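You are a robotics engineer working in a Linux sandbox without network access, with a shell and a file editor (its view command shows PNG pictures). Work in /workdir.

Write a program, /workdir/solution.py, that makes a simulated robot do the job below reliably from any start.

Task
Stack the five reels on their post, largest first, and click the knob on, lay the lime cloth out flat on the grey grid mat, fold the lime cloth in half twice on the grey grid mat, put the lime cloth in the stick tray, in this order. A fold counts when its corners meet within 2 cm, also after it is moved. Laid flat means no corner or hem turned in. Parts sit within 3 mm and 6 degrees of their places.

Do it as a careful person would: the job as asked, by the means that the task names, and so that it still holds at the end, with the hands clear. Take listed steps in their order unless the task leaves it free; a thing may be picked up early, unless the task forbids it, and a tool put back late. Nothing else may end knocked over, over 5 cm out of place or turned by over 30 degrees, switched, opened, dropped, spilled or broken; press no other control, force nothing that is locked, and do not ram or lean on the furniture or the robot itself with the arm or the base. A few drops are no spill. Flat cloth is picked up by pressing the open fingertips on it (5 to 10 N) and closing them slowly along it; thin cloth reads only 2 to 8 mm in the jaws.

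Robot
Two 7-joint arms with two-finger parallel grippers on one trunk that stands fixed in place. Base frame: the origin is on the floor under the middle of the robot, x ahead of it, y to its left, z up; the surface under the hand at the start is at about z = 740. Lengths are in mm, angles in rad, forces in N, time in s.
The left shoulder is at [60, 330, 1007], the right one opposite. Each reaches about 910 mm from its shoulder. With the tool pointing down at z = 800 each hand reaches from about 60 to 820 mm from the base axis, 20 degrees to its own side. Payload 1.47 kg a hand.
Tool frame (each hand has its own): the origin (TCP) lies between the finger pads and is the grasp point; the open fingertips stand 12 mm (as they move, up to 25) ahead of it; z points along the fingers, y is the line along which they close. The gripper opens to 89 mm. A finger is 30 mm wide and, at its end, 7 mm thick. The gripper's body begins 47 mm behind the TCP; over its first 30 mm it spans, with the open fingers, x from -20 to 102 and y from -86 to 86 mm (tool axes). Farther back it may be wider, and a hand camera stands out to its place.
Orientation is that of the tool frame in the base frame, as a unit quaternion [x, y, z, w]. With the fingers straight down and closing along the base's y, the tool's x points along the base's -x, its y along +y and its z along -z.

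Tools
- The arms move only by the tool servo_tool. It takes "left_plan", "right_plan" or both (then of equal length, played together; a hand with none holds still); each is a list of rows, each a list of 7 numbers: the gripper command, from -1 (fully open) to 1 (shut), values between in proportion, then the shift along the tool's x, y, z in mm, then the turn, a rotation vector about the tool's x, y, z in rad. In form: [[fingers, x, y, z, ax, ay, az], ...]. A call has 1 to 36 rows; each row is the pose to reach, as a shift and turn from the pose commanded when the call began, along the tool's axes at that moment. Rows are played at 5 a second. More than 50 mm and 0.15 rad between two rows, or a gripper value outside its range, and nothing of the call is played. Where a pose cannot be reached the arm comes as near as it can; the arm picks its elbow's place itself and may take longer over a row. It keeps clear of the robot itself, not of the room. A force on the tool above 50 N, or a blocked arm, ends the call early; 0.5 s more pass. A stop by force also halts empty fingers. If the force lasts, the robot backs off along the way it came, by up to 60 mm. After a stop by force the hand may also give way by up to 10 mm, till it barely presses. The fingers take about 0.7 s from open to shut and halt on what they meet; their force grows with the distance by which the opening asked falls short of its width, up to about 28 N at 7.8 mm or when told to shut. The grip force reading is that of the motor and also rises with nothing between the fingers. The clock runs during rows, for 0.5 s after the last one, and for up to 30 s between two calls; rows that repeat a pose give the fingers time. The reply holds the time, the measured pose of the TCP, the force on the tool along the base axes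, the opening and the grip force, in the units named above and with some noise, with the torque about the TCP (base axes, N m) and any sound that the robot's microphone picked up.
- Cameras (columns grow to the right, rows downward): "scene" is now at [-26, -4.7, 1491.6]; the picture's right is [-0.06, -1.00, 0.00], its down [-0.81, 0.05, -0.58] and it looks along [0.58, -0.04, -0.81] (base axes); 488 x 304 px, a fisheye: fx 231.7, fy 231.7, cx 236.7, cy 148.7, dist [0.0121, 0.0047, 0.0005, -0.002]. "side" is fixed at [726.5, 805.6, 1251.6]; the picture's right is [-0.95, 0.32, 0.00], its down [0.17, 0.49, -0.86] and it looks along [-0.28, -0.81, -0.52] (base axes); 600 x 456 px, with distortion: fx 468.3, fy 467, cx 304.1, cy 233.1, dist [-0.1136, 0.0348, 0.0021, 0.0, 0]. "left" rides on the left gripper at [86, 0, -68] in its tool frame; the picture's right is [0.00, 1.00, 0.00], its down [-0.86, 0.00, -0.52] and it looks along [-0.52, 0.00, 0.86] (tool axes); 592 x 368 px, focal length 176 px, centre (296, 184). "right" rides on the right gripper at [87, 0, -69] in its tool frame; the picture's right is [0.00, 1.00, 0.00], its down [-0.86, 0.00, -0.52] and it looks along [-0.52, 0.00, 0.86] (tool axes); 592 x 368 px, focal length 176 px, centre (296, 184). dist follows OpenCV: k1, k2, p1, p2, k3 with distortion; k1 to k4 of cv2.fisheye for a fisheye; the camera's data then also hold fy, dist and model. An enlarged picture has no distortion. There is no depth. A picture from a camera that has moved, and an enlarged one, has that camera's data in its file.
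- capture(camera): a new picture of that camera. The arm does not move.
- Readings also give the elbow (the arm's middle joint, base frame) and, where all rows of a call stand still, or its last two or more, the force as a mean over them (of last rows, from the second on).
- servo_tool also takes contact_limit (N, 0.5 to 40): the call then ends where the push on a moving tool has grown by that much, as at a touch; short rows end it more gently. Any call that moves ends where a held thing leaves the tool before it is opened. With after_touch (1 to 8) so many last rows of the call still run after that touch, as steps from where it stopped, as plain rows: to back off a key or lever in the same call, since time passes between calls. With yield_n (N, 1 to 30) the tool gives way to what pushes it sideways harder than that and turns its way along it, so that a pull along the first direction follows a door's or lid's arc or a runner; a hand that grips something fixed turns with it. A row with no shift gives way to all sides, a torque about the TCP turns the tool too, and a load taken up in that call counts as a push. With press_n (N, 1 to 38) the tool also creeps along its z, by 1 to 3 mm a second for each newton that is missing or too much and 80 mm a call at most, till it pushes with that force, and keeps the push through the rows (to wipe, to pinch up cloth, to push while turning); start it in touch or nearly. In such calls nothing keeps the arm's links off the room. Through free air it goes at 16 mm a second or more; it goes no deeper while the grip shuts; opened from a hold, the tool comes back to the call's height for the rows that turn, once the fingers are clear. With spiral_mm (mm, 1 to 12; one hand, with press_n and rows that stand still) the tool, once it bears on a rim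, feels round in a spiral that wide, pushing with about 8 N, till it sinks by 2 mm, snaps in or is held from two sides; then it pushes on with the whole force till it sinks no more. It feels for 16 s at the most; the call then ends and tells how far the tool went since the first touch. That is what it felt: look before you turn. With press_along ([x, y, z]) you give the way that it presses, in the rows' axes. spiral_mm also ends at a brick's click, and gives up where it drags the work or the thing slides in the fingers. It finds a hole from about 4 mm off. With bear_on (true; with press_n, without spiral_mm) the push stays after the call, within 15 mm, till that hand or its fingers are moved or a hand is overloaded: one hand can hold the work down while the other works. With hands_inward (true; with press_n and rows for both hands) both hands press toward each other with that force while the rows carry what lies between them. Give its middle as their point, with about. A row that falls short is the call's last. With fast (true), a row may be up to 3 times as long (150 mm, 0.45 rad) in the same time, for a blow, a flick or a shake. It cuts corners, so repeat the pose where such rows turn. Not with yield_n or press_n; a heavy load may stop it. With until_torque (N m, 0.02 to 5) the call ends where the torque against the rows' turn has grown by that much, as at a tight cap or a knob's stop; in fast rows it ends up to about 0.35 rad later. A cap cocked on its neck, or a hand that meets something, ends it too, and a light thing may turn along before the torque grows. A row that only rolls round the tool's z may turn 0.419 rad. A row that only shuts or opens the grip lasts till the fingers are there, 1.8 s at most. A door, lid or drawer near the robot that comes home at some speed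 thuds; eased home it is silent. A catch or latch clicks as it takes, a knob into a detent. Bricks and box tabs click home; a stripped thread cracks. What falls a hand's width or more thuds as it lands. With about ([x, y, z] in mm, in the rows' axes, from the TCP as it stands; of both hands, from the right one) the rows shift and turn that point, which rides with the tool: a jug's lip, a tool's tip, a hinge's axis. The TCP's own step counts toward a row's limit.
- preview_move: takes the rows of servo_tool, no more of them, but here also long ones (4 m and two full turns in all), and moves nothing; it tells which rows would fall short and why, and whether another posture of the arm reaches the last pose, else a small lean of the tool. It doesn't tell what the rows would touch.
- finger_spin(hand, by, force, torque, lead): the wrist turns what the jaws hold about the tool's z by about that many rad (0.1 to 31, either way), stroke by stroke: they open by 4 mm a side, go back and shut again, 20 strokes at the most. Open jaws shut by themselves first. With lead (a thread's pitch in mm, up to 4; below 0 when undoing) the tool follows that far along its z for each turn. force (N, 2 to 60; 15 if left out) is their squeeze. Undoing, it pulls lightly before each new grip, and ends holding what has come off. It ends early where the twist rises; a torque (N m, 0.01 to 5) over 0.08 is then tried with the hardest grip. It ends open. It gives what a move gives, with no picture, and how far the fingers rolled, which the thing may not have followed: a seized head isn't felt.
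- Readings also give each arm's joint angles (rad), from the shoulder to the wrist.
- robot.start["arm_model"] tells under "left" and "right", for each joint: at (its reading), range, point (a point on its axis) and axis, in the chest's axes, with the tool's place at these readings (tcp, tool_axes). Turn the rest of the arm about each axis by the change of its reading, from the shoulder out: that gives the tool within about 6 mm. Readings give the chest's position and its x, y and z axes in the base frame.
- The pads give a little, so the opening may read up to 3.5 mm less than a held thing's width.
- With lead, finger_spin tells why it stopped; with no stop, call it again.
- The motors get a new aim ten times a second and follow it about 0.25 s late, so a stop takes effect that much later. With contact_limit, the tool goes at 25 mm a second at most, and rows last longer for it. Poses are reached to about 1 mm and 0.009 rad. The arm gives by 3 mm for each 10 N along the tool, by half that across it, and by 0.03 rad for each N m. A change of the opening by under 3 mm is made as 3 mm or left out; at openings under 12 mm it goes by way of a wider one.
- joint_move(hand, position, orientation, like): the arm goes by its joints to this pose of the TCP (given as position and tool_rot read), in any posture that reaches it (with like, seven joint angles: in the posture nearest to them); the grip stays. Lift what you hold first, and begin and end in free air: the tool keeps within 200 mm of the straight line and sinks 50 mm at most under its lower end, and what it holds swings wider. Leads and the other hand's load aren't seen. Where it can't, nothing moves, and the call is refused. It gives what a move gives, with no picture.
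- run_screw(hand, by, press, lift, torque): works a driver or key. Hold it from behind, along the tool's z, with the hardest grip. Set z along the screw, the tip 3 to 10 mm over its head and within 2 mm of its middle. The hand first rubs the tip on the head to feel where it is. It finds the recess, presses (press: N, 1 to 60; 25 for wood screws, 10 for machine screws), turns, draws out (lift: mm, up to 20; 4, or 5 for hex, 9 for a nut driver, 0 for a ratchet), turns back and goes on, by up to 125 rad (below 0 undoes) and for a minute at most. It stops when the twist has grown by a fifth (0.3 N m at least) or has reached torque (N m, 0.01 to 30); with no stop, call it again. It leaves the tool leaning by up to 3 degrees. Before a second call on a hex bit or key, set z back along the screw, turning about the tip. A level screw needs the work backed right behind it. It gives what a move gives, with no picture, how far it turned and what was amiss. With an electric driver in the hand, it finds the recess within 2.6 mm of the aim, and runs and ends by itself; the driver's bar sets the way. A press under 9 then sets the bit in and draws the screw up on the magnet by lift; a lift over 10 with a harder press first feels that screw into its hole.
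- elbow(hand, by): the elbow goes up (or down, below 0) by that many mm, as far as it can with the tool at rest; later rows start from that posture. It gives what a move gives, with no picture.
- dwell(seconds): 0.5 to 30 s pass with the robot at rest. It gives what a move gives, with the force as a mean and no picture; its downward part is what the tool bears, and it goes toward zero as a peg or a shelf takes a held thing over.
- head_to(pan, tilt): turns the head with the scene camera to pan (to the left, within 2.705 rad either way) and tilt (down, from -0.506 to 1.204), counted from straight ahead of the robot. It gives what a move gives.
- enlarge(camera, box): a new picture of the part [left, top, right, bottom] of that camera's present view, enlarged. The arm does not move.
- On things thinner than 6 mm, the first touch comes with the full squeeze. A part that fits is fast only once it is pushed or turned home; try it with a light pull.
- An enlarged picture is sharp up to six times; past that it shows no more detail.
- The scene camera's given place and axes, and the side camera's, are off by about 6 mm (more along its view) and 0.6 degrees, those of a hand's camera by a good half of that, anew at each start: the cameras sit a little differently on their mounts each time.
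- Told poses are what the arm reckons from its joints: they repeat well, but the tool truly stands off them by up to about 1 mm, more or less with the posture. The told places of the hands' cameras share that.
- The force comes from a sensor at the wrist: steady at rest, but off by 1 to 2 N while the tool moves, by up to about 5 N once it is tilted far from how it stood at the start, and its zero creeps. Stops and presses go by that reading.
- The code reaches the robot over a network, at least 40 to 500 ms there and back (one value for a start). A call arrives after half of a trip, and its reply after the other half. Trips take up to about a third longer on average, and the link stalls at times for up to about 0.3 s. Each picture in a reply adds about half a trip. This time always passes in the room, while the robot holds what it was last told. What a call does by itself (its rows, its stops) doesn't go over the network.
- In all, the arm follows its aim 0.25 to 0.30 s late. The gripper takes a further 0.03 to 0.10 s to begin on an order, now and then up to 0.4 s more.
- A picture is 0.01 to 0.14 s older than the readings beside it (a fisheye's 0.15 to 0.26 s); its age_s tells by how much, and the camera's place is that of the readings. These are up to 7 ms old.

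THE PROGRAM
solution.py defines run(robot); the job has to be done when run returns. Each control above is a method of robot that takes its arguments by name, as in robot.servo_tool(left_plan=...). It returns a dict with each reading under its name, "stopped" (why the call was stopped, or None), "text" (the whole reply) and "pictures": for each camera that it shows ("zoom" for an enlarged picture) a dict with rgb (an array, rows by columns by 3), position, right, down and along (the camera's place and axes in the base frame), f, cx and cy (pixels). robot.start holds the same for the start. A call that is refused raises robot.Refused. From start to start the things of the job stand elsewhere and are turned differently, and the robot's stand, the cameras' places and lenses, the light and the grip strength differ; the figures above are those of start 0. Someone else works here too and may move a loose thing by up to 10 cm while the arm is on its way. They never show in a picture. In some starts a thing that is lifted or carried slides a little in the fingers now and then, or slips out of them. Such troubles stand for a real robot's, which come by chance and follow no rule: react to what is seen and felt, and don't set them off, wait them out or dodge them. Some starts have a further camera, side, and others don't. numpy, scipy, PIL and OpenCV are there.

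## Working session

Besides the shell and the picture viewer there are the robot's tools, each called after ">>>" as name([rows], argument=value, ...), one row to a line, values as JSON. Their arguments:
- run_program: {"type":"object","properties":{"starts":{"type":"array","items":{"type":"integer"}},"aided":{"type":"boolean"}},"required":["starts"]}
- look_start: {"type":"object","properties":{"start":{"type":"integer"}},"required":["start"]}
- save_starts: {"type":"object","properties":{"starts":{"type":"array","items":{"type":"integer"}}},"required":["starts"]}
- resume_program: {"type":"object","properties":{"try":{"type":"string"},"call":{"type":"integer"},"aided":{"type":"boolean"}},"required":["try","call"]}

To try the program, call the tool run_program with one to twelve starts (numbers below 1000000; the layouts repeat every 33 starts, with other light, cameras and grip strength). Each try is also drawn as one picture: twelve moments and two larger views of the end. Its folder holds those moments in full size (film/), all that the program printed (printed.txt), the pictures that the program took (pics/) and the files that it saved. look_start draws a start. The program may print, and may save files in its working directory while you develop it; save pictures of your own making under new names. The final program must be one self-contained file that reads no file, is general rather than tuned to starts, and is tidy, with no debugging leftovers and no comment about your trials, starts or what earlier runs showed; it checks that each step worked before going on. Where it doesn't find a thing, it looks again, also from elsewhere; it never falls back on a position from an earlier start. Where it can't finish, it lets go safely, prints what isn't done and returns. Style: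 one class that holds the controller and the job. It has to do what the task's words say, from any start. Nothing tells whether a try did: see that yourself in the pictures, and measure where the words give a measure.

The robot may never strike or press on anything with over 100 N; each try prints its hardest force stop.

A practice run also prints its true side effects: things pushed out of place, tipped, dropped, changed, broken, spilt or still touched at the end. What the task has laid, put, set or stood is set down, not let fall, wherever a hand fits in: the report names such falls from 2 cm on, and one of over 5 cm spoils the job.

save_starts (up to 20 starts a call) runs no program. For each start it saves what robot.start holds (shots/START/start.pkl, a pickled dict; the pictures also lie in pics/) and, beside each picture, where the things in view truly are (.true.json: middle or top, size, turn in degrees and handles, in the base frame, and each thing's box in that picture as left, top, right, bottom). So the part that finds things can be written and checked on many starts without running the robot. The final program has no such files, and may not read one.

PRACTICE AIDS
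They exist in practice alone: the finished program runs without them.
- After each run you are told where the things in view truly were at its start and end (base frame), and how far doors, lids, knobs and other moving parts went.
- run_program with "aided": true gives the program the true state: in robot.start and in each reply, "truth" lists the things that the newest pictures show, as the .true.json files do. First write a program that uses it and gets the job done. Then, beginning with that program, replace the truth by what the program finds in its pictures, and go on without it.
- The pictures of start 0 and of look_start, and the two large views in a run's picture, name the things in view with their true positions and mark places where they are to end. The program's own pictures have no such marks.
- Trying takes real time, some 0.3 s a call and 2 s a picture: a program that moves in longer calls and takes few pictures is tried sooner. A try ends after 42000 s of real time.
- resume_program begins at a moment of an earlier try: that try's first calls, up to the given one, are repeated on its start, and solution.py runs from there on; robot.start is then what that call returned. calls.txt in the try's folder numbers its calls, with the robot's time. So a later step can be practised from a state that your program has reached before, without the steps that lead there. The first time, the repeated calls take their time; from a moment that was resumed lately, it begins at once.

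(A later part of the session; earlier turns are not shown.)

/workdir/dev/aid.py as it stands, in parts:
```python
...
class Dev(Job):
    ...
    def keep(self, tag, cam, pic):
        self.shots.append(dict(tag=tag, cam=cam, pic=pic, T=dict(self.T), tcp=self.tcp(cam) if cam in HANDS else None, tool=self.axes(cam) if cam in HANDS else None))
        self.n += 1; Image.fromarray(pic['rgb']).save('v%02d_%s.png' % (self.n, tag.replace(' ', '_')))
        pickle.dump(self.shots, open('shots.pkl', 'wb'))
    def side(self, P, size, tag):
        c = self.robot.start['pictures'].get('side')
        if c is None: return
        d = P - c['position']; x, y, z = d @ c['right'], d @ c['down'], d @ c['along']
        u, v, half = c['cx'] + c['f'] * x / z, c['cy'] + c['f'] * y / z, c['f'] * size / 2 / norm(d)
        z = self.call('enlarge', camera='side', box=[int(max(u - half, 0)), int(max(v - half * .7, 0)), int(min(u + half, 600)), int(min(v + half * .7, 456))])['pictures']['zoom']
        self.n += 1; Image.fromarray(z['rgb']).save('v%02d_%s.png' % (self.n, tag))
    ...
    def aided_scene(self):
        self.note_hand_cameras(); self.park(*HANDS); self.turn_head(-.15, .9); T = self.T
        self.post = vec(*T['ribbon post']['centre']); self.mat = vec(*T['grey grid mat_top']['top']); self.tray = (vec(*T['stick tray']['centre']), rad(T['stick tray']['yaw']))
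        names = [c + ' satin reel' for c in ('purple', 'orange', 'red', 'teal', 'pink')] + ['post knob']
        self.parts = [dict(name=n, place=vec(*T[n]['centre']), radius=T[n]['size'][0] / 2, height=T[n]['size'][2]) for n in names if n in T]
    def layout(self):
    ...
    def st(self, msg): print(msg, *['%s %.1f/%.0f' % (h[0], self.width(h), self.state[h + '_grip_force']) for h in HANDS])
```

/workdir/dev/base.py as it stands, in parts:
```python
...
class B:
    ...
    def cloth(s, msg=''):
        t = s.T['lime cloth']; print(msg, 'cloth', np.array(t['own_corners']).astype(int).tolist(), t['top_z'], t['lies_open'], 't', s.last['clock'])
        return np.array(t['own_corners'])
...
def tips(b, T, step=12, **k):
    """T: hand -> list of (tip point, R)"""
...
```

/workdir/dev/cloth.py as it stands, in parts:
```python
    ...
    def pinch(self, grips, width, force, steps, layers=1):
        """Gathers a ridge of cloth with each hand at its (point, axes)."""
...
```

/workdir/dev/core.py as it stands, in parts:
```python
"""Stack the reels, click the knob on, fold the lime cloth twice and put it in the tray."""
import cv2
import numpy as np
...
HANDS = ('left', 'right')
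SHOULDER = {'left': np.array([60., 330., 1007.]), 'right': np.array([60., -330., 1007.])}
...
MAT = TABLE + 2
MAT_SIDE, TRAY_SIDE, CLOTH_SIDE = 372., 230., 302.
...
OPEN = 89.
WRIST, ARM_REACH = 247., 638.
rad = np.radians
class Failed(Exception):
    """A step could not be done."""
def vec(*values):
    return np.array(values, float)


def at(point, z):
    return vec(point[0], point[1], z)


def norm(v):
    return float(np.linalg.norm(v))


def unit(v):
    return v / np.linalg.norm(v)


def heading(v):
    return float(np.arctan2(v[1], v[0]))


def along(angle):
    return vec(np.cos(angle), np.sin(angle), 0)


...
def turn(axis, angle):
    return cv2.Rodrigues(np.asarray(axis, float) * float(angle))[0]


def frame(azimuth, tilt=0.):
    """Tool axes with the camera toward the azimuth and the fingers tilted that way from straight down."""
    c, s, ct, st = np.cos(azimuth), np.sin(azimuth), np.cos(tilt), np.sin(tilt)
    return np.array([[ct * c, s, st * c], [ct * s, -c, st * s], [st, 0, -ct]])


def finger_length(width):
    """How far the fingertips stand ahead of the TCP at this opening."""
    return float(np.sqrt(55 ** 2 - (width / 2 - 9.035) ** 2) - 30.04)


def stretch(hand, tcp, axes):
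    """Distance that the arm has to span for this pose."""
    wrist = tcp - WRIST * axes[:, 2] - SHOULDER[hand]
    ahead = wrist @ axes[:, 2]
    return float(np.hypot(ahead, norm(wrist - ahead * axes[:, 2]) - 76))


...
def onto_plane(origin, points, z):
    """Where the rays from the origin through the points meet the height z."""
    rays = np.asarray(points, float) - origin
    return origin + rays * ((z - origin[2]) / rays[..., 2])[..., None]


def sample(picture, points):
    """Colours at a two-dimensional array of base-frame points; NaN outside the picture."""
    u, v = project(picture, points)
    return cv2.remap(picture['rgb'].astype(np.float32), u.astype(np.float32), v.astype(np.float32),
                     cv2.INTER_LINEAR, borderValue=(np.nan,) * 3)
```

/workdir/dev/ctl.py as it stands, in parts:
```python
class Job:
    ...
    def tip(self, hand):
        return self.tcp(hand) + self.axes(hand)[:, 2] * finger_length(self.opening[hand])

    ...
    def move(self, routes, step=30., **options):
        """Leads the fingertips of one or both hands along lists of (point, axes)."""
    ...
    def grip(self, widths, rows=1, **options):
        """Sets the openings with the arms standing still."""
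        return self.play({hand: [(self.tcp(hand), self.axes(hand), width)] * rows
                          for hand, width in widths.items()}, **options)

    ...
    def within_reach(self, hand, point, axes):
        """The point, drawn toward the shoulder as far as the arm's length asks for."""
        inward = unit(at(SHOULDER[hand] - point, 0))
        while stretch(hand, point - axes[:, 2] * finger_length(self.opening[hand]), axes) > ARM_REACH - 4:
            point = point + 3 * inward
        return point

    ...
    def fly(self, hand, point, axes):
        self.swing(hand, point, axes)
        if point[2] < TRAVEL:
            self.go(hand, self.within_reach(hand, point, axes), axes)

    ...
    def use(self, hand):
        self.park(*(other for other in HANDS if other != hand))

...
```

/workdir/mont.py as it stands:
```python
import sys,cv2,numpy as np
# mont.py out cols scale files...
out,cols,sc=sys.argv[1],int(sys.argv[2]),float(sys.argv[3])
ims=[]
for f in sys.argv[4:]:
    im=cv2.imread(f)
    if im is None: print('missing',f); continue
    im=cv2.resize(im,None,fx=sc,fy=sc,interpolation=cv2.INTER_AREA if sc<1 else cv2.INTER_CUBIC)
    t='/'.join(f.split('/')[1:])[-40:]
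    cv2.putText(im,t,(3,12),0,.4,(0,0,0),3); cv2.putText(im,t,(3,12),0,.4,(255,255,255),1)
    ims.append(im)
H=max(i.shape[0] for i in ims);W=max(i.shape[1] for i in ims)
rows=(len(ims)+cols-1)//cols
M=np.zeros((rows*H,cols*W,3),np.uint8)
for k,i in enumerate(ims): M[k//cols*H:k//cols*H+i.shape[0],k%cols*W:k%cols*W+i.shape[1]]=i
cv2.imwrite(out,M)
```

>>> run_program(starts=[3,7,8,12,24,0], aided=true)

```text
start 3: the program ran to its end; ended at 134 s after 74 calls; force stops 0; side effects: none; picture: runs/036_start3/film.png
truly, at the start (base frame, mm): ribbon post middle [318.0, 161.0, 794.0], turned -91.0 degrees; purple satin reel middle [535.0, -385.0, 748.0], turned 10.0 degrees; orange satin reel middle [374.0, -50.0, 748.0], turned -8.0 degrees; red satin reel middle [377.0, -178.0, 748.0], turned 31.0 degrees; teal satin reel middle [489.0, 247.0, 748.0], turned -4.0 degrees; pink satin reel middle [544.0, -313.0, 748.0], turned 133.0 degrees; post knob middle [877.0, -278.0, 750.0], turned -115.0 degrees; lime cloth middle [628.0, -20.0, 742.0], its own corners [[460.0, 125.0, 743.0], [483.0, -177.0, 743.0], [786.0, -159.0, 743.0], [763.0, 142.0, 745.0]], 100% lying open; grey grid mat top [635.0, -55.0, 742.0], turned 90.0 degrees; stick tray top [666.0, 278.0, 744.0], turned -92.0 degrees; stick tray middle [666.0, 278.0, 752.0], turned -92.0 degrees
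truly, at the end (base frame, mm): ribbon post middle [318.0, 161.0, 794.0], turned -91.0 degrees; purple satin reel middle [535.0, -385.0, 748.0], turned 10.0 degrees; orange satin reel middle [374.0, -50.0, 748.0], turned -8.0 degrees; red satin reel middle [377.0, -178.0, 748.0], turned 31.0 degrees; teal satin reel middle [489.0, 247.0, 748.0], turned -4.0 degrees; pink satin reel middle [544.0, -313.0, 748.0], turned 133.0 degrees; post knob middle [877.0, -278.0, 750.0], turned -115.0 degrees; lime cloth middle [558.0, -19.0, 745.0], its own corners [[625.0, -92.0, 743.0], [633.0, -92.0, 745.0], [641.0, -84.0, 743.0], [638.0, -75.0, 743.0]], 28% lying open; grey grid mat top [635.0, -55.0, 742.0], turned 90.0 degrees; stick tray top [666.0, 278.0, 744.0], turned -92.0 degrees; stick tray middle [666.0, 278.0, 752.0], turned -92.0 degrees; brown shipping carton right bottom flap middle [412.0, 785.0, 745.0], turned to -0.0 degrees (shut 90.0, open 0.0); red tape gun middle [466.0, 594.0, 769.0], turned 10.0 degrees; brown shipping carton back bottom flap middle [408.0, 820.0, 752.0], turned to 0.0 degrees (shut 90.0, open 0.0)
truly, parts that move: brown shipping carton right bottom flap turns from 90 (shut) to 0 (open) degrees: -0 at the start, -0 to -0 on the way, -0 at the end; brown shipping carton back bottom flap turns from 90 (shut) to 0 (open) degrees: 0 at the start, 0 to 0 on the way, 0 at the end
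layout 3 (0, 'A', 128, 0, 0)
F1 pitch 2 TOP LONGER L 8 R -0 lateral 4 4
pre [[-153, -4], [149, 0], [153, 0], [-149, 4]]
shut l 2.8/27 r 4.4/4
up l 2.8/28 r 4.4/4
up [[-14, -2, 10], [8, -7, 22], [4, 2, 11], [2, 7, 11]]
REL [[-9, -6], [-1, -6], [7, 2], [4, 11]] GAP 21 386

start 7: the program ran to its end; ended at 141 s after 74 calls; force stops 0; side effects: none; picture: runs/036_start7/film.png
truly, at the start (base frame, mm): ribbon post middle [380.0, 125.0, 794.0], turned 61.0 degrees; purple satin reel middle [544.0, -413.0, 748.0], turned -10.0 degrees; orange satin reel middle [396.0, 324.0, 748.0], turned 148.0 degrees; red satin reel middle [418.0, -192.0, 748.0], turned -58.0 degrees; teal satin reel middle [319.0, 295.0, 748.0], turned 52.0 degrees; pink satin reel middle [690.0, -275.0, 748.0], turned 98.0 degrees; post knob middle [479.0, -295.0, 750.0], turned -162.0 degrees; lime cloth middle [647.0, -50.0, 742.0], its own corners [[486.0, 103.0, 743.0], [495.0, -199.0, 743.0], [798.0, -197.0, 743.0], [790.0, 105.0, 745.0]], 100% lying open; grey grid mat top [635.0, -55.0, 742.0], turned 90.0 degrees; stick tray top [597.0, 295.0, 744.0], turned 93.0 degrees; stick tray middle [597.0, 295.0, 752.0], turned 93.0 degrees
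truly, at the end (base frame, mm): ribbon post middle [380.0, 125.0, 794.0], turned 61.0 degrees; purple satin reel middle [544.0, -413.0, 748.0], turned -10.0 degrees; orange satin reel middle [396.0, 324.0, 748.0], turned 148.0 degrees; red satin reel middle [418.0, -192.0, 748.0], turned -58.0 degrees; teal satin reel middle [319.0, 295.0, 748.0], turned 52.0 degrees; pink satin reel middle [690.0, -275.0, 748.0], turned 98.0 degrees; post knob middle [479.0, -295.0, 750.0], turned -162.0 degrees; lime cloth middle [553.0, -17.0, 748.0], its own corners [[637.0, -67.0, 743.0], [616.0, -98.0, 743.0], [631.0, -82.0, 744.0], [630.0, -82.0, 743.0]], 27% lying open; grey grid mat top [635.0, -55.0, 742.0], turned 90.0 degrees; stick tray top [597.0, 295.0, 744.0], turned 93.0 degrees; stick tray middle [597.0, 295.0, 752.0], turned 93.0 degrees; brown shipping carton right bottom flap middle [412.0, 785.0, 745.0], turned to -0.0 degrees (shut 90.0, open 0.0); red tape gun middle [466.0, 594.0, 769.0], turned 10.0 degrees; brown shipping carton back bottom flap middle [408.0, 820.0, 752.0], turned to 0.0 degrees (shut 90.0, open 0.0)
truly, parts that move: brown shipping carton right bottom flap turns from 90 (shut) to 0 (open) degrees: -0 at the start, -0 to -0 on the way, -0 at the end; brown shipping carton back bottom flap turns from 90 (shut) to 0 (open) degrees: 0 at the start, 0 to 0 on the way, 0 at the end
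layout 7 (12, 'B', 128, 0, 0)
F1 pitch 2 TOP LONGER L 7 R -1 lateral 3 3
pre [[-152, -4], [150, 0], [153, 0], [-150, 4]]
shut l 3.0/28 r 1.5/28
up l 3.0/28 r 1.5/28
up [[-15, 15, 1], [5, -14, 36], [5, 1, 19], [5, -2, 16]]
REL [[8, 15], [-12, -16], [2, 0], [1, 0]] GAP 37 388

start 8: the program ran to its end; ended at 154 s after 74 calls; force stops 0; side effects: none; picture: runs/036_start8/film.png
truly, at the start (base frame, mm): ribbon post middle [460.0, 185.0, 794.0], turned -73.0 degrees; purple satin reel middle [621.0, -325.0, 748.0], turned 4.0 degrees; orange satin reel middle [367.0, 30.0, 748.0], turned -27.0 degrees; red satin reel middle [489.0, -325.0, 748.0], turned -115.0 degrees; teal satin reel middle [468.0, 303.0, 748.0], turned 63.0 degrees; pink satin reel middle [399.0, -233.0, 748.0], turned -51.0 degrees; post knob middle [751.0, -301.0, 750.0], turned -149.0 degrees; lime cloth middle [650.0, -61.0, 742.0], its own corners [[507.0, 109.0, 743.0], [482.0, -193.0, 743.0], [784.0, -223.0, 743.0], [808.0, 78.0, 745.0]], 100% lying open; grey grid mat top [635.0, -55.0, 742.0], turned 90.0 degrees; stick tray top [675.0, 275.0, 744.0], turned -91.0 degrees; stick tray middle [675.0, 275.0, 752.0], turned -91.0 degrees
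truly, at the end (base frame, mm): ribbon post middle [460.0, 185.0, 794.0], turned -73.0 degrees; purple satin reel middle [621.0, -325.0, 748.0], turned 4.0 degrees; orange satin reel middle [367.0, 30.0, 748.0], turned -27.0 degrees; red satin reel middle [489.0, -325.0, 748.0], turned -115.0 degrees; teal satin reel middle [468.0, 303.0, 748.0], turned 63.0 degrees; pink satin reel middle [399.0, -233.0, 748.0], turned -51.0 degrees; post knob middle [751.0, -301.0, 750.0], turned -149.0 degrees; lime cloth middle [556.0, -24.0, 746.0], its own corners [[622.0, -113.0, 743.0], [621.0, -91.0, 746.0], [628.0, -93.0, 745.0], [633.0, -97.0, 746.0]], 28% lying open; grey grid mat top [635.0, -55.0, 742.0], turned 90.0 degrees; stick tray top [675.0, 275.0, 744.0], turned -91.0 degrees; stick tray middle [675.0, 275.0, 752.0], turned -91.0 degrees; brown shipping carton right bottom flap middle [412.0, 785.0, 745.0], turned to -0.0 degrees (shut 90.0, open 0.0); red tape gun middle [466.0, 594.0, 769.0], turned 10.0 degrees; brown shipping carton back bottom flap middle [408.0, 820.0, 752.0], turned to 0.0 degrees (shut 90.0, open 0.0)
truly, parts that move: brown shipping carton right bottom flap turns from 90 (shut) to 0 (open) degrees: -0 at the start, -0 to -0 on the way, -0 at the end; brown shipping carton back bottom flap turns from 90 (shut) to 0 (open) degrees: 0 at the start, 0 to 0 on the way, 0 at the end
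layout 8 (12, 'A', 112, 0, 20)
F1 pitch 4 TOP LONGER L 7 R -1 lateral 3 3
pre [[-152, -4], [150, 0], [153, 0], [-150, 4]]
shut l 2.0/28 r 4.5/6
up l 2.0/28 r 2.8/28
up [[-10, -10, 17], [5, 8, 21], [6, 6, 11], [-2, -4, 14]]
REL [[-4, -15], [-5, 7], [2, 6], [7, 2]] GAP 22 409

start 12: the program crashed; ended at 105 s after 55 calls; force stops 0; side effects: none; picture: runs/036_start12/film.png
truly, at the start (base frame, mm): ribbon post middle [369.0, 263.0, 794.0], turned -114.0 degrees; purple satin reel middle [910.0, -260.0, 748.0], turned 47.0 degrees; orange satin reel middle [368.0, 34.0, 748.0], turned 105.0 degrees; red satin reel middle [574.0, -345.0, 748.0], turned 5.0 degrees; teal satin reel middle [465.0, 340.0, 748.0], turned 55.0 degrees; pink satin reel middle [588.0, -447.0, 748.0], turned -36.0 degrees; post knob middle [501.0, -344.0, 750.0], turned 179.0 degrees; lime cloth middle [661.0, -49.0, 742.0], its own corners [[448.0, 12.0, 743.0], [596.0, -252.0, 742.0], [862.0, -109.0, 741.0], [716.0, 154.0, 745.0]], 100% lying open; grey grid mat top [635.0, -55.0, 742.0], turned 90.0 degrees; stick tray top [674.0, 273.0, 744.0], turned -92.0 degrees; stick tray middle [674.0, 273.0, 752.0], turned -92.0 degrees
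truly, at the end (base frame, mm): ribbon post middle [369.0, 263.0, 794.0], turned -114.0 degrees; purple satin reel middle [910.0, -260.0, 748.0], turned 47.0 degrees; orange satin reel middle [368.0, 34.0, 748.0], turned 105.0 degrees; red satin reel middle [574.0, -345.0, 748.0], turned 5.0 degrees; teal satin reel middle [465.0, 340.0, 748.0], turned 55.0 degrees; pink satin reel middle [588.0, -447.0, 748.0], turned -36.0 degrees; post knob middle [501.0, -344.0, 750.0], turned 179.0 degrees; lime cloth middle [604.0, -89.0, 752.0], its own corners [[474.0, -14.0, 743.0], [601.0, -252.0, 742.0], [706.0, -18.0, 743.0], [513.0, -81.0, 758.0]], 49% lying open; grey grid mat top [635.0, -55.0, 742.0], turned 90.0 degrees; stick tray top [674.0, 273.0, 744.0], turned -92.0 degrees; stick tray middle [674.0, 273.0, 752.0], turned -92.0 degrees; brown shipping carton right bottom flap middle [412.0, 785.0, 745.0], turned to -0.0 degrees (shut 90.0, open 0.0); red tape gun middle [466.0, 594.0, 769.0], turned 10.0 degrees; brown shipping carton back bottom flap middle [408.0, 820.0, 752.0], turned to 0.0 degrees (shut 90.0, open 0.0)
truly, parts that move: brown shipping carton right bottom flap turns from 90 (shut) to 0 (open) degrees: -0 at the start, -0 to -0 on the way, -0 at the end; brown shipping carton back bottom flap turns from 90 (shut) to 0 (open) degrees: 0 at the start, 0 to 0 on the way, 0 at the end
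layout 12 (20, 'B', 112, 0, 20)
  stop: servo_tool stopped in row 4 (right hand): the held thing left the tool; the commanded pose 
  SHORT servo_tool right hand out of reach, approached as far as the arm can: row 4 (row 4: the arm is stretched; short
F1 pitch 0 TOP LONGER L -33 R 215 lateral 61 -55
pre [[-124, 20], [101, -128], [81, 128], [-58, -20]]
Traceback (most recent call last):
  File "solution.py", line 450, in run
    fold1(j, par[0]); fold2(j, *par[1:])
                      ~~~~~^^^^^^^^^^^^^
  File "solution.py", line 443, in fold2
    j.pinch({h: (P[h], R[h]) for h in ('right', 'left')}, W2, 8, 6, 2); j.st('shut')
    ~~~~~~~^^^^^^^^^^^^^^^^^^^^^^^^^^^^^^^^^^^^^^^^^^^^^^^^^^^^^^^^^^^
  File "solution.py", line 349, in pinch
    self.fly(hand, at(point, MAT + 45), axes)
    ~~~~~~~~^^^^^^^^^^^^^^^^^^^^^^^^^^^^^^^^^
  File "solution.py", line 254, in fly
    self.swing(hand, point, axes)
    ~~~~~~~~~~^^^^^^^^^^^^^^^^^^^
  File "solution.py", line 250, in swing
    self.call('joint_move', hand=hand, position=tcp.tolist(),
    ~~~~~~~~~^^^^^^^^^^^^^^^^^^^^^^^^^^^^^^^^^^^^^^^^^^^^^^^^
  File "solution.py", line 369, in call
    r = super().call(name, **k)
  File "solution.py", line 143, in call
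    reply = getattr(self.robot, name)(**arguments)
Refused: it found no way there; nothing moved

start 24: the program crashed; ended at 10 s after 7 calls; force stops 0; side effects: none; picture: runs/036_start24/film.png
truly, at the start (base frame, mm): ribbon post middle [403.0, 239.0, 794.0], turned -21.0 degrees; purple satin reel middle [418.0, -137.0, 748.0], turned 74.0 degrees; orange satin reel middle [428.0, 348.0, 748.0], turned -56.0 degrees; red satin reel middle [392.0, -28.0, 748.0], turned 98.0 degrees; teal satin reel middle [502.0, 220.0, 748.0], turned 122.0 degrees; pink satin reel middle [402.0, -341.0, 748.0], turned -4.0 degrees; post knob middle [612.0, -297.0, 750.0], turned 24.0 degrees; lime cloth middle [647.0, -66.0, 742.0], its own corners [[445.0, 26.0, 743.0], [552.0, -257.0, 741.0], [838.0, -156.0, 742.0], [731.0, 127.0, 745.0]], 100% lying open; grey grid mat top [635.0, -55.0, 742.0], turned 90.0 degrees; stick tray top [697.0, 287.0, 744.0], turned -84.0 degrees
truly, at the end (base frame, mm): ribbon post middle [403.0, 239.0, 794.0], turned -21.0 degrees; purple satin reel middle [418.0, -137.0, 748.0], turned 74.0 degrees; orange satin reel middle [428.0, 348.0, 748.0], turned -56.0 degrees; red satin reel middle [392.0, -28.0, 748.0], turned 98.0 degrees; teal satin reel middle [502.0, 220.0, 748.0], turned 122.0 degrees; pink satin reel middle [402.0, -341.0, 748.0], turned -4.0 degrees; post knob middle [612.0, -297.0, 750.0], turned 24.0 degrees; lime cloth middle [647.0, -66.0, 742.0], its own corners [[445.0, 26.0, 743.0], [552.0, -257.0, 741.0], [838.0, -156.0, 742.0], [731.0, 127.0, 745.0]], 100% lying open; grey grid mat top [635.0, -55.0, 742.0], turned 90.0 degrees; stick tray top [697.0, 287.0, 744.0], turned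 -84.0 degrees; brown shipping carton right bottom flap middle [412.0, 785.0, 745.0], turned to -0.0 degrees (shut 90.0, open 0.0); red tape gun middle [466.0, 594.0, 769.0], turned 10.0 degrees; brown shipping carton back bottom flap middle [408.0, 820.0, 752.0], turned to 0.0 degrees (shut 90.0, open 0.0)
truly, parts that move: brown shipping carton right bottom flap turns from 90 (shut) to 0 (open) degrees: -0 at the start, -0 to -0 on the way, -0 at the end; brown shipping carton back bottom flap turns from 90 (shut) to 0 (open) degrees: 0 at the start, 0 to 0 on the way, 0 at the end
Traceback (most recent call last):
  File "solution.py", line 449, in run
    j = Dev(robot); j.aided_scene(); par = PAR[j.layout()]; print('layout', j.layout(), par)
                    ~~~~~~~~~~~~~^^
  File "solution.py", line 392, in aided_scene
    self.post = vec(*T['ribbon post']['centre']); self.mat = vec(*T['grey grid mat_top']['top']); self.tray = (vec(*T['stick tray']['centre']), rad(T['stick tray']['yaw']))
                                                                                                                    ~^^^^^^^^^^^^^^
KeyError: 'stick tray'

start 0: the program ran to its end; ended at 158 s after 74 calls; force stops 0; side effects: none; picture: runs/036_start0/film.png
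truly, at the start (base frame, mm): ribbon post middle [324.0, 98.0, 794.0], turned 93.0 degrees; purple satin reel middle [602.0, -403.0, 748.0], turned -164.0 degrees; orange satin reel middle [531.0, 229.0, 748.0], turned 4.0 degrees; red satin reel middle [585.0, -292.0, 748.0], turned 173.0 degrees; teal satin reel middle [460.0, 216.0, 748.0], turned -11.0 degrees; pink satin reel middle [362.0, -7.0, 748.0], turned -25.0 degrees; post knob middle [659.0, -323.0, 750.0], turned 85.0 degrees; lime cloth middle [669.0, -48.0, 742.0], its own corners [[505.0, 102.0, 743.0], [520.0, -200.0, 743.0], [823.0, -191.0, 743.0], [808.0, 111.0, 745.0]], 100% lying open; grey grid mat top [635.0, -55.0, 742.0], turned 90.0 degrees; stick tray top [735.0, 290.0, 744.0], turned -85.0 degrees; stick tray middle [735.0, 290.0, 752.0], turned -85.0 degrees
truly, at the end (base frame, mm): ribbon post middle [324.0, 98.0, 794.0], turned 93.0 degrees; purple satin reel middle [602.0, -403.0, 748.0], turned -164.0 degrees; orange satin reel middle [531.0, 229.0, 748.0], turned 4.0 degrees; red satin reel middle [585.0, -292.0, 748.0], turned 173.0 degrees; teal satin reel middle [460.0, 216.0, 748.0], turned -11.0 degrees; pink satin reel middle [362.0, -7.0, 748.0], turned -25.0 degrees; post knob middle [659.0, -323.0, 750.0], turned 85.0 degrees; lime cloth middle [566.0, -55.0, 752.0], its own corners [[600.0, -148.0, 743.0], [609.0, -131.0, 751.0], [611.0, -141.0, 747.0], [604.0, -150.0, 746.0]], 27% lying open; grey grid mat top [635.0, -55.0, 742.0], turned 90.0 degrees; stick tray top [735.0, 290.0, 744.0], turned -85.0 degrees; brown shipping carton right bottom flap middle [412.0, 785.0, 745.0], turned to -0.0 degrees (shut 90.0, open 0.0); red tape gun middle [466.0, 594.0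, 769.0], turned 10.0 degrees; brown shipping carton back bottom flap middle [408.0, 820.0, 752.0], turned to 0.0 degrees (shut 90.0, open 0.0)
truly, parts that move: brown shipping carton right bottom flap turns from 90 (shut) to 0 (open) degrees: -0 at the start, -0 to -0 on the way, -0 at the end; brown shipping carton back bottom flap turns from 90 (shut) to 0 (open) degrees: 0 at the start, 0 to 0 on the way, 0 at the end
layout 0 (20, 'A', 142, 0, 20)
  SHORT servo_tool left hand out of reach, approached as far as the arm can: row 6 (row 6: the arm is stretched; short 
F1 pitch 6 TOP LONGER L 7 R 1 lateral 4 3
pre [[-153, -4], [149, -1], [153, 1], [-149, 4]]
shut l 0.0/22 r 3.5/4
up l 0.0/23 r 3.5/3
up [[-6, -8, 26], [4, 10, 32], [0, 3, 19], [0, -5, 24]]
REL [[-6, -6], [3, 12], [5, 2], [-2, -8]] GAP 21 414
```

```bash
cd /workdir
python3 mont.py pics/m.png 3 .72 runs/036_start3/v0[3-5]*.png runs/036_start7/v0[3-5]*.png runs/036_start8/v0[3-5]*.png runs/036_start0/v0[3-5]*.png; grep -n "left the tool" -B3 runs/036_start12/calls.txt | cut -c1-300 | tail -5
```

```text
(no output)
```

View /workdir/pics/m.png

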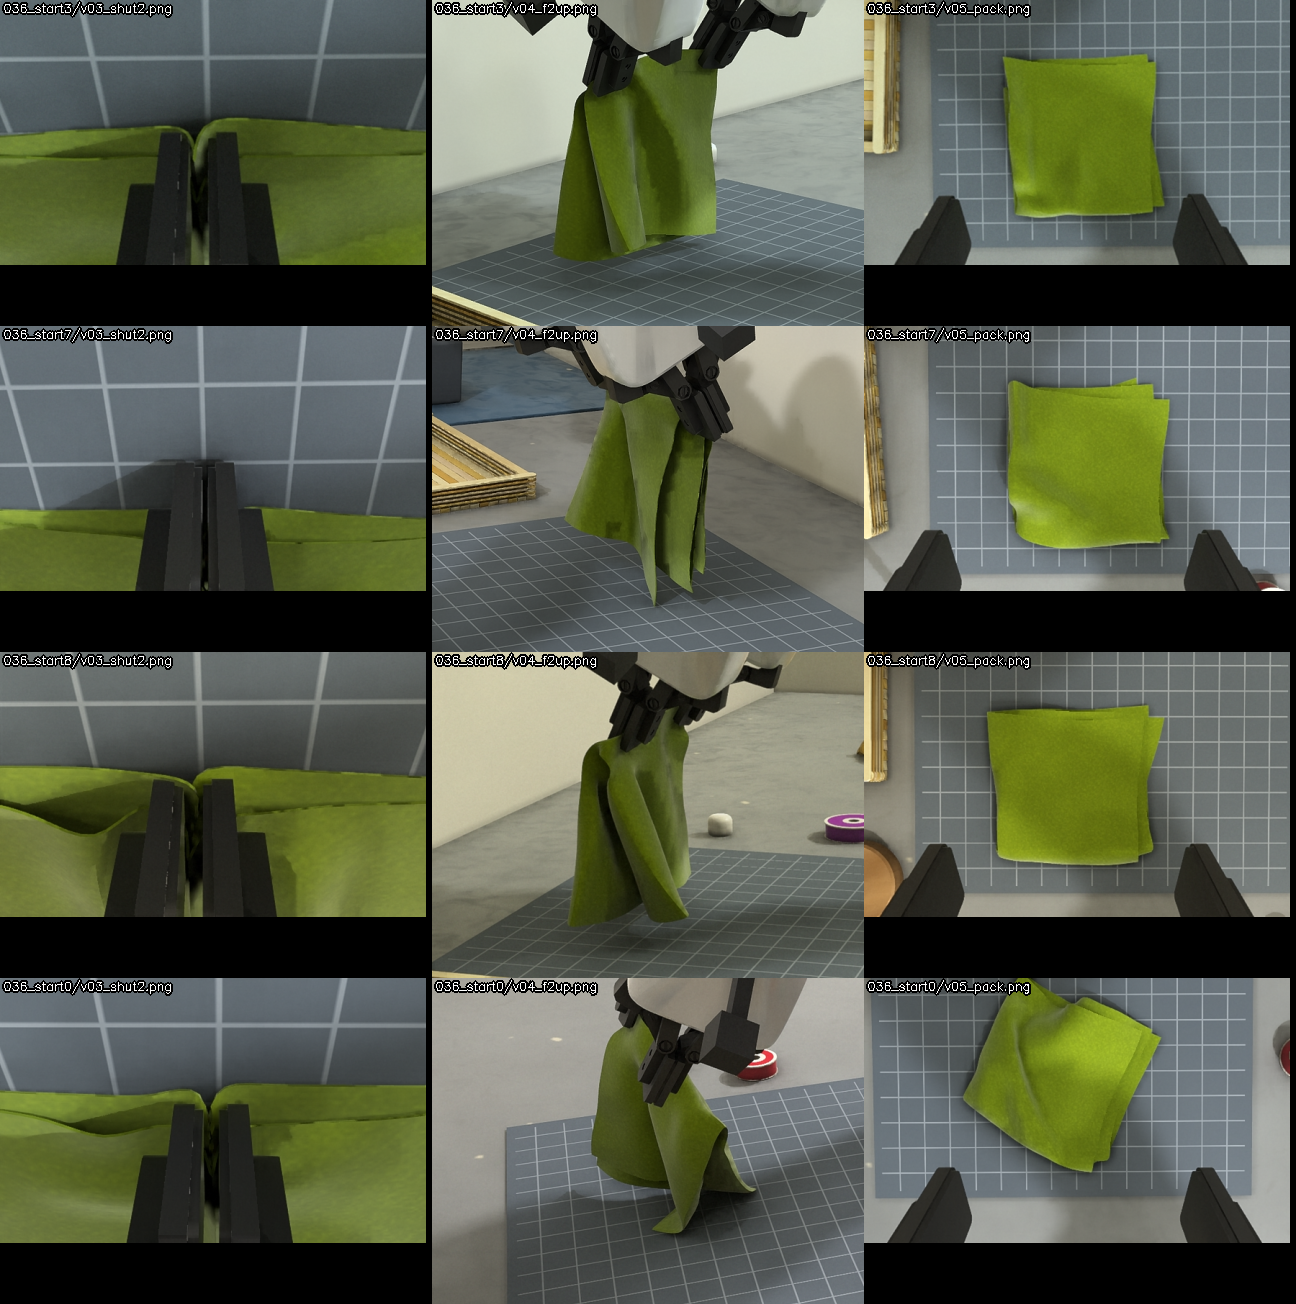

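```bash
cd /workdir
cut -c1-170 runs/036_start12/calls.txt | sed -n '8,36p'; python3 mont.py pics/m.png 3 .7 runs/036_start12/v0*.png $(ls runs/036_start12/film/* | sed -n '3,8p')
```

```text
8 12.0 s capture
9 15.8 s joint_move
10 17.6 s servo_tool
11 18.5 s servo_tool
12 20.5 s servo_tool
13 22.1 s servo_tool
14 23.9 s servo_tool
15 25.0 s servo_tool
16 26.0 s servo_tool
17 28.6 s servo_tool
18 31.2 s joint_move
19 32.2 s servo_tool
20 32.4 s enlarge
21 34.5 s joint_move
22 36.3 s servo_tool
23 39.1 s joint_move
24 40.9 s servo_tool
25 42.2 s servo_tool
26 43.4 s servo_tool
27 45.0 s servo_tool
28 52.3 s servo_tool
29 53.7 s servo_tool
30 61.7 s servo_tool
31 63.1 s servo_tool
32 64.3 s servo_tool
33 65.9 s servo_tool
34 66.1 s capture
35 68.4 s servo_tool
36 71.4 s joint_move
```

View /workdir/pics/m.png

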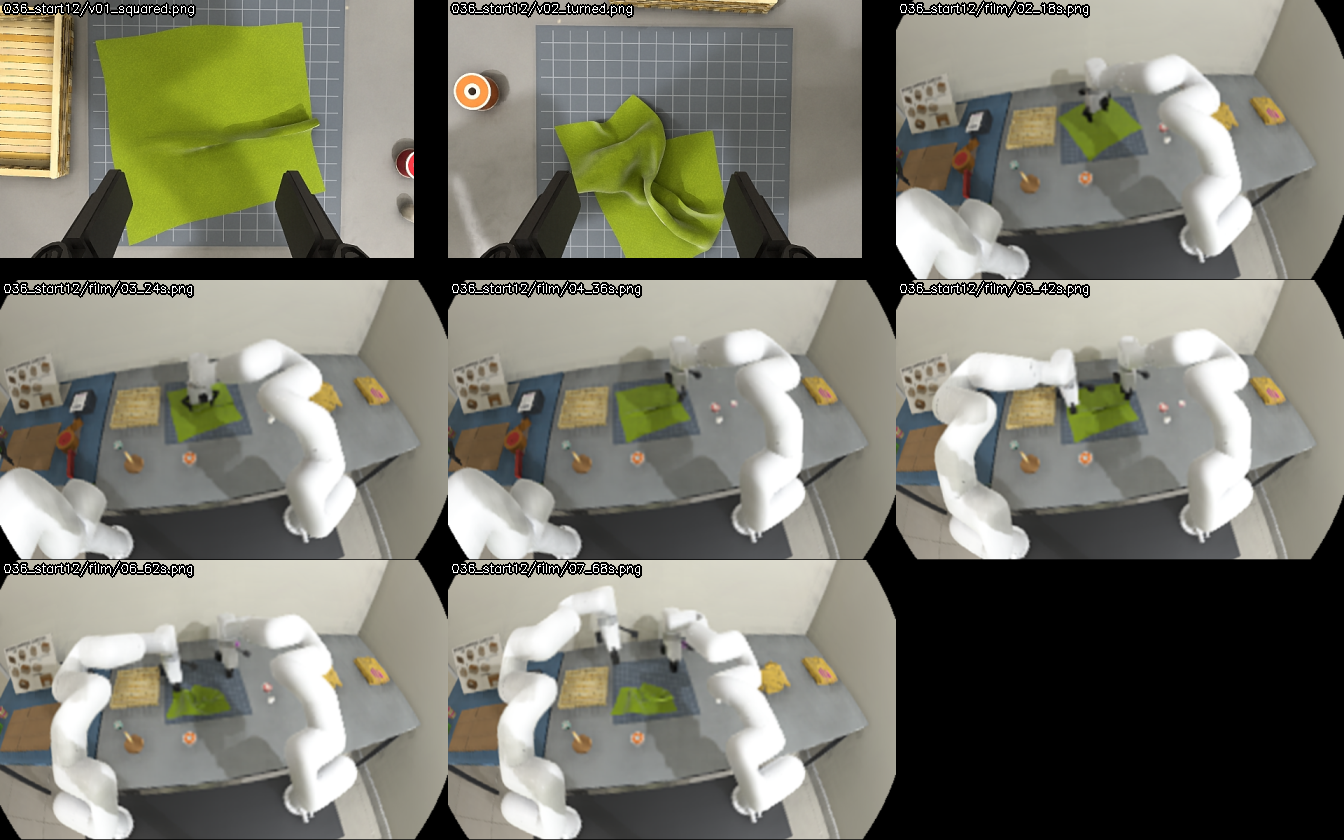

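```bash
cd /workdir
cat > dev/vis.py <<'E'


def top_view(picture, centre, half, z, scale=1.):
    """The picture redrawn on the level z round the centre, and the place of each pixel; rows go along x."""
    steps = np.arange(-half, half, 1 / scale)
    x, y = np.meshgrid(centre[0] + steps, centre[1] + steps, indexing='ij')
    places = np.stack([x, y, np.full_like(x, z)], -1)
    return sample(picture, places), places


def relief(colours):
    """Fine detail of a picture as bytes, whatever the light."""
    grey = np.log(np.nan_to_num(colours.mean(2)) + 8)
    return np.clip(128 + 500 * (ndimage.gaussian_filter(grey, 1) - ndimage.gaussian_filter(grey, 5)), 0, 255).astype(np.uint8)


def lime(colours):
    """Above zero where the colour is that of the cloth."""
    red, green, blue = np.moveaxis(ndimage.gaussian_filter(np.nan_to_num(colours), (.7, .7, 0)), -1, 0)
    return np.minimum(.62 * green - blue, 1.04 * green - red) / (green + 20) - .02


def meet(first, second):
    """Where the straight lines through two sets of points cross."""
    ways = [np.linalg.svd(points - points.mean(0), full_matrices=False)[2][0] for points in (first, second)]
    shares = np.linalg.lstsq(np.array([ways[0], -ways[1]]).T, second.mean(0) - first.mean(0), rcond=None)[0]
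    return first.mean(0) + shares[0] * ways[0]


class Outline:
    """The cloth's outline as seen from above, anticlockwise, with its tips."""

    def __init__(self, colours, places):
        labels, count = ndimage.label(ndimage.binary_opening(lime(colours) > 0, iterations=2) , np.ones((3, 3)))
        if not count:
            raise Failed('the cloth is not in view')
        body = labels == 1 + np.argmax(np.bincount(labels.ravel())[1:])
        body = ndimage.binary_fill_holes(ndimage.binary_dilation(body, iterations=4) & (lime(colours) > 0))
        self.whole = not np.isnan(colours[ndimage.binary_dilation(body, iterations=3)]).any() and body[1:-1, 1:-1].sum() == body.sum()
        self.area, self.centre = float(body.sum()), places[body].mean(0)
        contour = max(cv2.findContours(body.astype(np.uint8), cv2.RETR_EXTERNAL, cv2.CHAIN_APPROX_NONE)[0], key=len)[:, 0]
        edge = ndimage.gaussian_filter1d(places[contour[:, 1], contour[:, 0]], 1.5, axis=0, mode='wrap')
        if np.cross(edge, np.roll(edge, -1, 0))[:, 2].sum() < 0:
            edge = edge[::-1]
        run = np.r_[0, np.cumsum(np.linalg.norm(np.roll(edge, -1, 0) - edge, axis=1))]
        self.edge = np.array([np.interp(np.arange(run[-1]), run[:-1], axis, period=run[-1]) for axis in edge.T]).T
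        before, after = self.edge - np.roll(self.edge, 22, 0), np.roll(self.edge, -22, 0) - self.edge
        bend = np.arctan2(np.cross(before, after)[:, 2], (before * after).sum(1))
        self.tips = []
        for index in np.flatnonzero((bend == ndimage.maximum_filter1d(bend, 45, mode='wrap')) & (bend > rad(38))):
            sides = [self.edge.take(index + way * np.arange(6, 30), 0, mode='wrap') for way in (-1, 1)]
            place, nearest = meet(*sides), self.edge[index]
            sharp = norm(place - nearest) < 5
            self.tips.append(dict(index=index, place=place if sharp else nearest, sharp=sharp, bend=bend[index],
                                  outward=unit(unit(before[index]) - unit(after[index]))))

    def between(self, first, second):
        """How far the outline stands out from the straight line between two tips."""
        count = (second['index'] - first['index']) % len(self.edge)
        points = self.edge.take(first['index'] + np.arange(count + 1), 0, mode='wrap')
        return (points - first['place']) @ np.cross(unit(second['place'] - first['place']), Z)
E
cat > dev/see.py <<'E'

    def calibrate(self, hand):
        """Finds how the hand's camera really sits, from views of the mat's grid as the wrist rolls."""
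        self.use(hand)
        self.grip({hand: OPEN})
        spot = self.mat + vec(-140, 140 if hand == 'left' else -140, 0)
        outward, views = heading(spot - SHOULDER[hand]), []
        for height, roll in ((135, -1.4), (135, 0), (135, 1.4), (270, 1.4), (270, -1.4)):
            axes = frame(outward + roll)
            point = self.within_reach(hand, at(spot, MAT + height), axes)
            (self.go if views else self.fly)(hand, point, axes)
            picture = self.look(hand, spot, 150)
            colours, places = top_view(picture, spot, 150, MAT, 1.5)
            clear = ndimage.binary_erosion(colours.max(2) > .5 * np.nanmedian(colours), iterations=18)
            views.append((picture['position'], self.axes(hand), relief(colours), clear))
        on_mat, matches = np.abs(places - self.mat).max(2) < MAT_SIDE / 2 - 6, []
        for first, second in combinations(views, 2):
            starts = cv2.goodFeaturesToTrack(first[2], 150, .15, 12, mask=np.uint8(on_mat & first[3] & second[3]))
            if starts is not None:
                flow = dict(nextPts=None, winSize=(25, 25), maxLevel=2)
                ends = cv2.calcOpticalFlowPyrLK(first[2], second[2], starts, **flow)[0]
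                back = cv2.calcOpticalFlowPyrLK(second[2], first[2], ends, **flow)[0]
                good = (np.abs(back - starts).max((1, 2)) < .5) & (np.abs(ends - starts).max((1, 2)) < 24)
                matches.append([(*view[:2], places[0, 0] + pixels[good, 0] @ np.array([Y, X]) / 1.5)
                                for view, pixels in ((first, starts), (second, ends))])

        def misfit(mount):
            def place(position, tool, points):
                origin = position + tool @ mount[:3]
                return onto_plane(origin, origin + (points - position) @ turn(tool @ mount[3:], 1).T, MAT)
            return np.concatenate([mount / np.repeat([8, .015], 3)] + [(place(*a) - place(*b))[:, :2].ravel() for a, b in matches])

        fit = least_squares(misfit, np.zeros(6), x_scale=np.repeat([1, .003], 3), loss='soft_l1', f_scale=1.)
        fit = least_squares(misfit, fit.x, x_scale=np.repeat([1, .003], 3), loss='cauchy', f_scale=.5)
        self.mount[hand] += fit.x
        return len(fit.fun) // 2, np.median(np.abs(fit.fun))

    def view_cloth(self, centre, radius=230):
        """The cloth's outline, seen by the right hand's camera from straight above."""
        hand = 'right'
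        self.use(hand)
        for _ in range(3):
            outward = heading(centre - SHOULDER[hand])
            axes = frame(outward, rad(15))
            self.fly(hand, at(centre, MAT + 1.75 * radius - 105) - 55 * along(outward), axes)
            picture = self.look(hand, at(centre, MAT), radius)
            outline = Outline(*top_view(picture, centre, radius + 40, MAT + 1))
            if outline.whole:
                return outline
            centre, radius = outline.centre, max(radius + 30, 230)
        raise Failed('the cloth is not wholly in view')
E
sed -i 's/^import cv2$/from itertools import combinations\n\nimport cv2/' dev/core.py
cat > dev/flat.py <<'E'

    def reaching(self, hand, point, axes):
        """The axes, tilted away from the shoulder as far as the point's distance asks for."""
        across = np.cross(unit(at(point - SHOULDER[hand], 0)), Z)
        for tilt in rad(np.arange(0, 81, 2)):
            tilted = turn(across, tilt) @ axes
            if stretch(hand, point - tilted[:, 2] * finger_length(0), tilted) < ARM_REACH - 8:
                break
        return tilted
E
cat > dev/e24.py <<'E'
def report(j, o, msg):
    C = j.C(fresh=0); T = np.array([t['place'] for t in o.tips])
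    print(msg, 'open', j.T['lime cloth']['lies_open'], 'top', j.T['lime cloth']['top_z'], 'area %.3f' % (o.area / 302 ** 2), 'bends', [int(np.degrees(t['bend'])) * (1 if t['sharp'] else -1) for t in o.tips],
          'sides', [int(norm(C[i] - C[i - 1])) for i in range(4)], 'err', [(T[np.argmin(np.linalg.norm(T - c, axis=1))] - c)[:2].round(1).tolist() for c in C])
def spread(j, tips, inset, zr, back, W=40):
    grips = {}
    for h, t in zip(HANDS, tips):
        grips[h] = (t['place'] - t['outward'] * (inset + W / 2), frame(heading(t['outward']) + (-1 if h == 'left' else 1) * np.pi / 2))
    j.pinch({h: grips[h] for h in ('right', 'left')}, W, 7, 4); j.st('shut')
    mat = j.mat; side = {'left': 1, 'right': -1}; half = norm(j.tip('left') - j.tip('right')) / 2
    def pose(h, x, z, lean=0):
        p = vec(x, mat[1] + 10 + side[h] * half, MAT + z)
        return p, j.reaching(h, p, turn(Y, rad(lean)) @ frame(side[h] * np.pi / 4))
    def way(*pts, step=20, **k): return j.move({h: [pose(h, *p) for p in pts] for h in HANDS}, step, **k)
    j.move({h: [(j.tip(h) + 60 * Z, j.axes(h))] for h in HANDS}, 20)
    half -= 10; way((mat[0] - 60, 180), (mat[0], 330)); j.st('up')
    half = 215; s = way((mat[0], 330), step=5, contact_limit=3)
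    half = norm(j.tip('left') - j.tip('right')) / 2; print('taut', round(2 * half), [j.state[h + '_ft_force'] for h in HANDS]); half -= 4
    H = 285; x1 = mat[0] - 135
    way((x1 + H + 55, H + 30)); j.C('hang'); j.side((j.tip('left') + j.tip('right')) / 2 - 150 * Z, 500, 'hang')
    way((x1 + H + 35, H + 8), (x1 + H - 25, H - 15), (x1 + H - 65, H - 50), (x1 + 150, 135), (x1 + 35, 28, back), (x1, zr, back), step=14)
    j.grip(dict.fromkeys(HANDS, 40))
    j.move({h: [(j.tip(h) + 50 * Z, j.axes(h))] for h in HANDS}, 15)
def run(robot):
    j = Dev(robot); j.aided_scene(); mat = j.mat
    look = j.look
    def spy(cam, p, r):
        pic = look(cam, p, r); j.keep('look', cam, pic); return pic
    j.look = spy
    o = j.view_cloth(j.C().mean(0), 250); report(j, o, 'raw')
    for h in HANDS: print(h, j.calibrate(h), j.mount[h][:3], np.degrees(j.mount[h][3:]).round(2).tolist())
    o = j.view_cloth(o.centre, 250); report(j, o, 'cal')
    for par in PAR[j.layout()]:
        near = sorted(sorted(o.tips, key=lambda t: t['place'][0])[:2], key=lambda t: -t['place'][1])
        spread(j, near, *par)
        o = j.view_cloth(mat, 240); report(j, o, str(par))
    print(round(time.time() - j.t0))
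PAR = {3: [(10, 5, 0), (10, 15, 0), (10, 8, 20)], 18: [(4, 15, 0), (4, 5, 0), (4, 8, 20)], 12: [(6, 12, 25), (16, 5, 0), (6, 25, 0)]}
E
cat > mk.sh <<'E'
cat dev/core.py dev/vis.py dev/ctl.py dev/see.py dev/cloth.py dev/flat.py dev/aid.py dev/$1.py > solution.py; python3 -c "import solution"
E
sed -i "s/self.tray = (vec(\*T\['stick tray'\]\['centre'\]), rad(T\['stick tray'\]\['yaw'\]))/self.tray = (vec(*T['stick tray_top']['top']), rad(T['stick tray_top']['yaw']))/" dev/aid.py
sh mk.sh e24; python3 - <<'E'
import pickle,glob,numpy as np
from solution import *
for f in sorted(glob.glob('runs/03[56]*/shots.pkl'))[::2]:
    for s in pickle.load(open(f,'rb')):
        if s['tag'] in('start','squared','turned','pack'):
            C=np.array(s['T']['lime cloth']['own_corners']); o=Outline(*top_view(s['pic'],np.array(s['T']['lime cloth']['centre']),260,743))
            print(f[5:16],s['tag'],o.whole,'%.3f'%(o.area/302**2),[int(np.degrees(t['bend']))*(1 if t['sharp'] else -1) for t in o.tips],[int(norm(o.tips[i]['place']-o.tips[i-1]['place'])) for i in range(len(o.tips))],[round(float(o.between(o.tips[i-1],o.tips[i]).mean()),1) for i in range(len(o.tips))])
E
```

```text
035_start1/ start True 0.951 [68, 107, -49, 84, 89, -148] [52, 222, 75, 229, 304, 292] [-20.5, -3.4, -8.5, 3.5, 1.9, -3.7]
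035_start1/ squared False 0.949 [67, 94, 58, 83] [301, 285, 287, 283] [9.4, -4.1, -0.4, 3.2]
035_start1/ turned True 0.494 [85, 77, 95, 50, 41] [130, 296, 152, 290, 27] [-0.4, -3.6, -1.2, 1.2, 0.4]
035_start1/ pack True 0.312 [42, -45, 61, 82, 93, 84, 94] [134, 137, 31, 85, 108, 37, 128] [2.4, -2.1, -1.9, -6.3, -14.5, -4.9, -3.6]
035_start21 start True 0.929 [104, 121, 83, 92, -106, 75] [216, 68, 238, 301, 249, 63] [-3.3, -15.5, 3.1, 2.3, -2.8, -10.4]
035_start21 squared False 0.827 [86, 97, 87, 86] [301, 302, 194, 298] [3.4, 0.6, -16.8, 13.0]
035_start21 turned True 0.492 [80, 55, 74, -81, 41] [115, 301, 101, 291, 34] [0.7, 18.1, -4.2, 6.4, -2.3]
035_start21 pack True 0.272 [77, 76, 53, 79, 85, 83, -53] [110, 139, 65, 68, 52, 134, 42] [-3.1, 3.7, -4.3, -4.5, -6.3, -1.8, -4.6]
035_start3/ start True 0.927 [86, 85, 91, 94] [292, 293, 295, 296] [-7.1, 1.1, 2.1, -5.4]
035_start3/ squared False 0.902 [41, 54, 97, -62, 85] [261, 36, 265, 277, 293] [2.2, -0.0, -4.5, -6.4, 7.1]
035_start3/ turned True 0.462 [83, 79, 96, 71, -39] [119, 286, 147, 281, 32] [-0.4, -3.9, -1.2, 1.1, 0.1]
035_start3/ pack True 0.244 [54, 52, 83, 70] [142, 132, 146, 148] [5.9, 7.6, 0.5, -2.0]
036_start0/ squared True 0.887 [110, 136, 87, 92, 107, 111] [233, 72, 229, 296, 215, 85] [-4.5, -22.3, 2.9, 1.7, -3.0, -16.6]
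036_start0/ turned True 0.473 [146, 48, -55, -133, 93, 85] [151, 45, 214, 39, 148, 301] [-2.2, -11.7, 3.5, -9.9, -0.8, -3.1]
036_start0/ pack False 0.247 [74, -77, 75, 43] [151, 149, 128, 140] [4.9, 3.5, 0.6, 4.8]
036_start3/ squared True 0.858 [106, -143, 86, 91, -109, 114] [228, 63, 237, 294, 207, 83] [-4.5, -24.4, 3.5, 2.3, -3.5, -17.5]
036_start3/ turned True 0.460 [-132, -39, -117, 89, 81] [146, 251, 39, 147, 293] [-0.6, -0.1, -6.5, 0.3, -3.3]
036_start3/ pack True 0.242 [73, -66, 100, 78] [145, 139, 146, 154] [3.5, -3.2, 1.6, 0.7]
036_start8/ squared True 0.890 [107, 140, 85, 89, 75, 113] [236, 63, 241, 297, 201, 97] [-4.7, -26.8, 3.0, 2.0, -3.4, -15.3]
036_start8/ turned True 0.474 [143, -48, -61, -132, 88, 80] [143, 37, 221, 38, 150, 298] [-1.6, -8.7, 3.6, -11.2, 0.1, -3.3]
036_start8/ pack True 0.255 [65, -68, -47, 81, 68] [153, 126, 24, 151, 141] [7.5, -6.4, -1.2, -0.2, -1.3]
```

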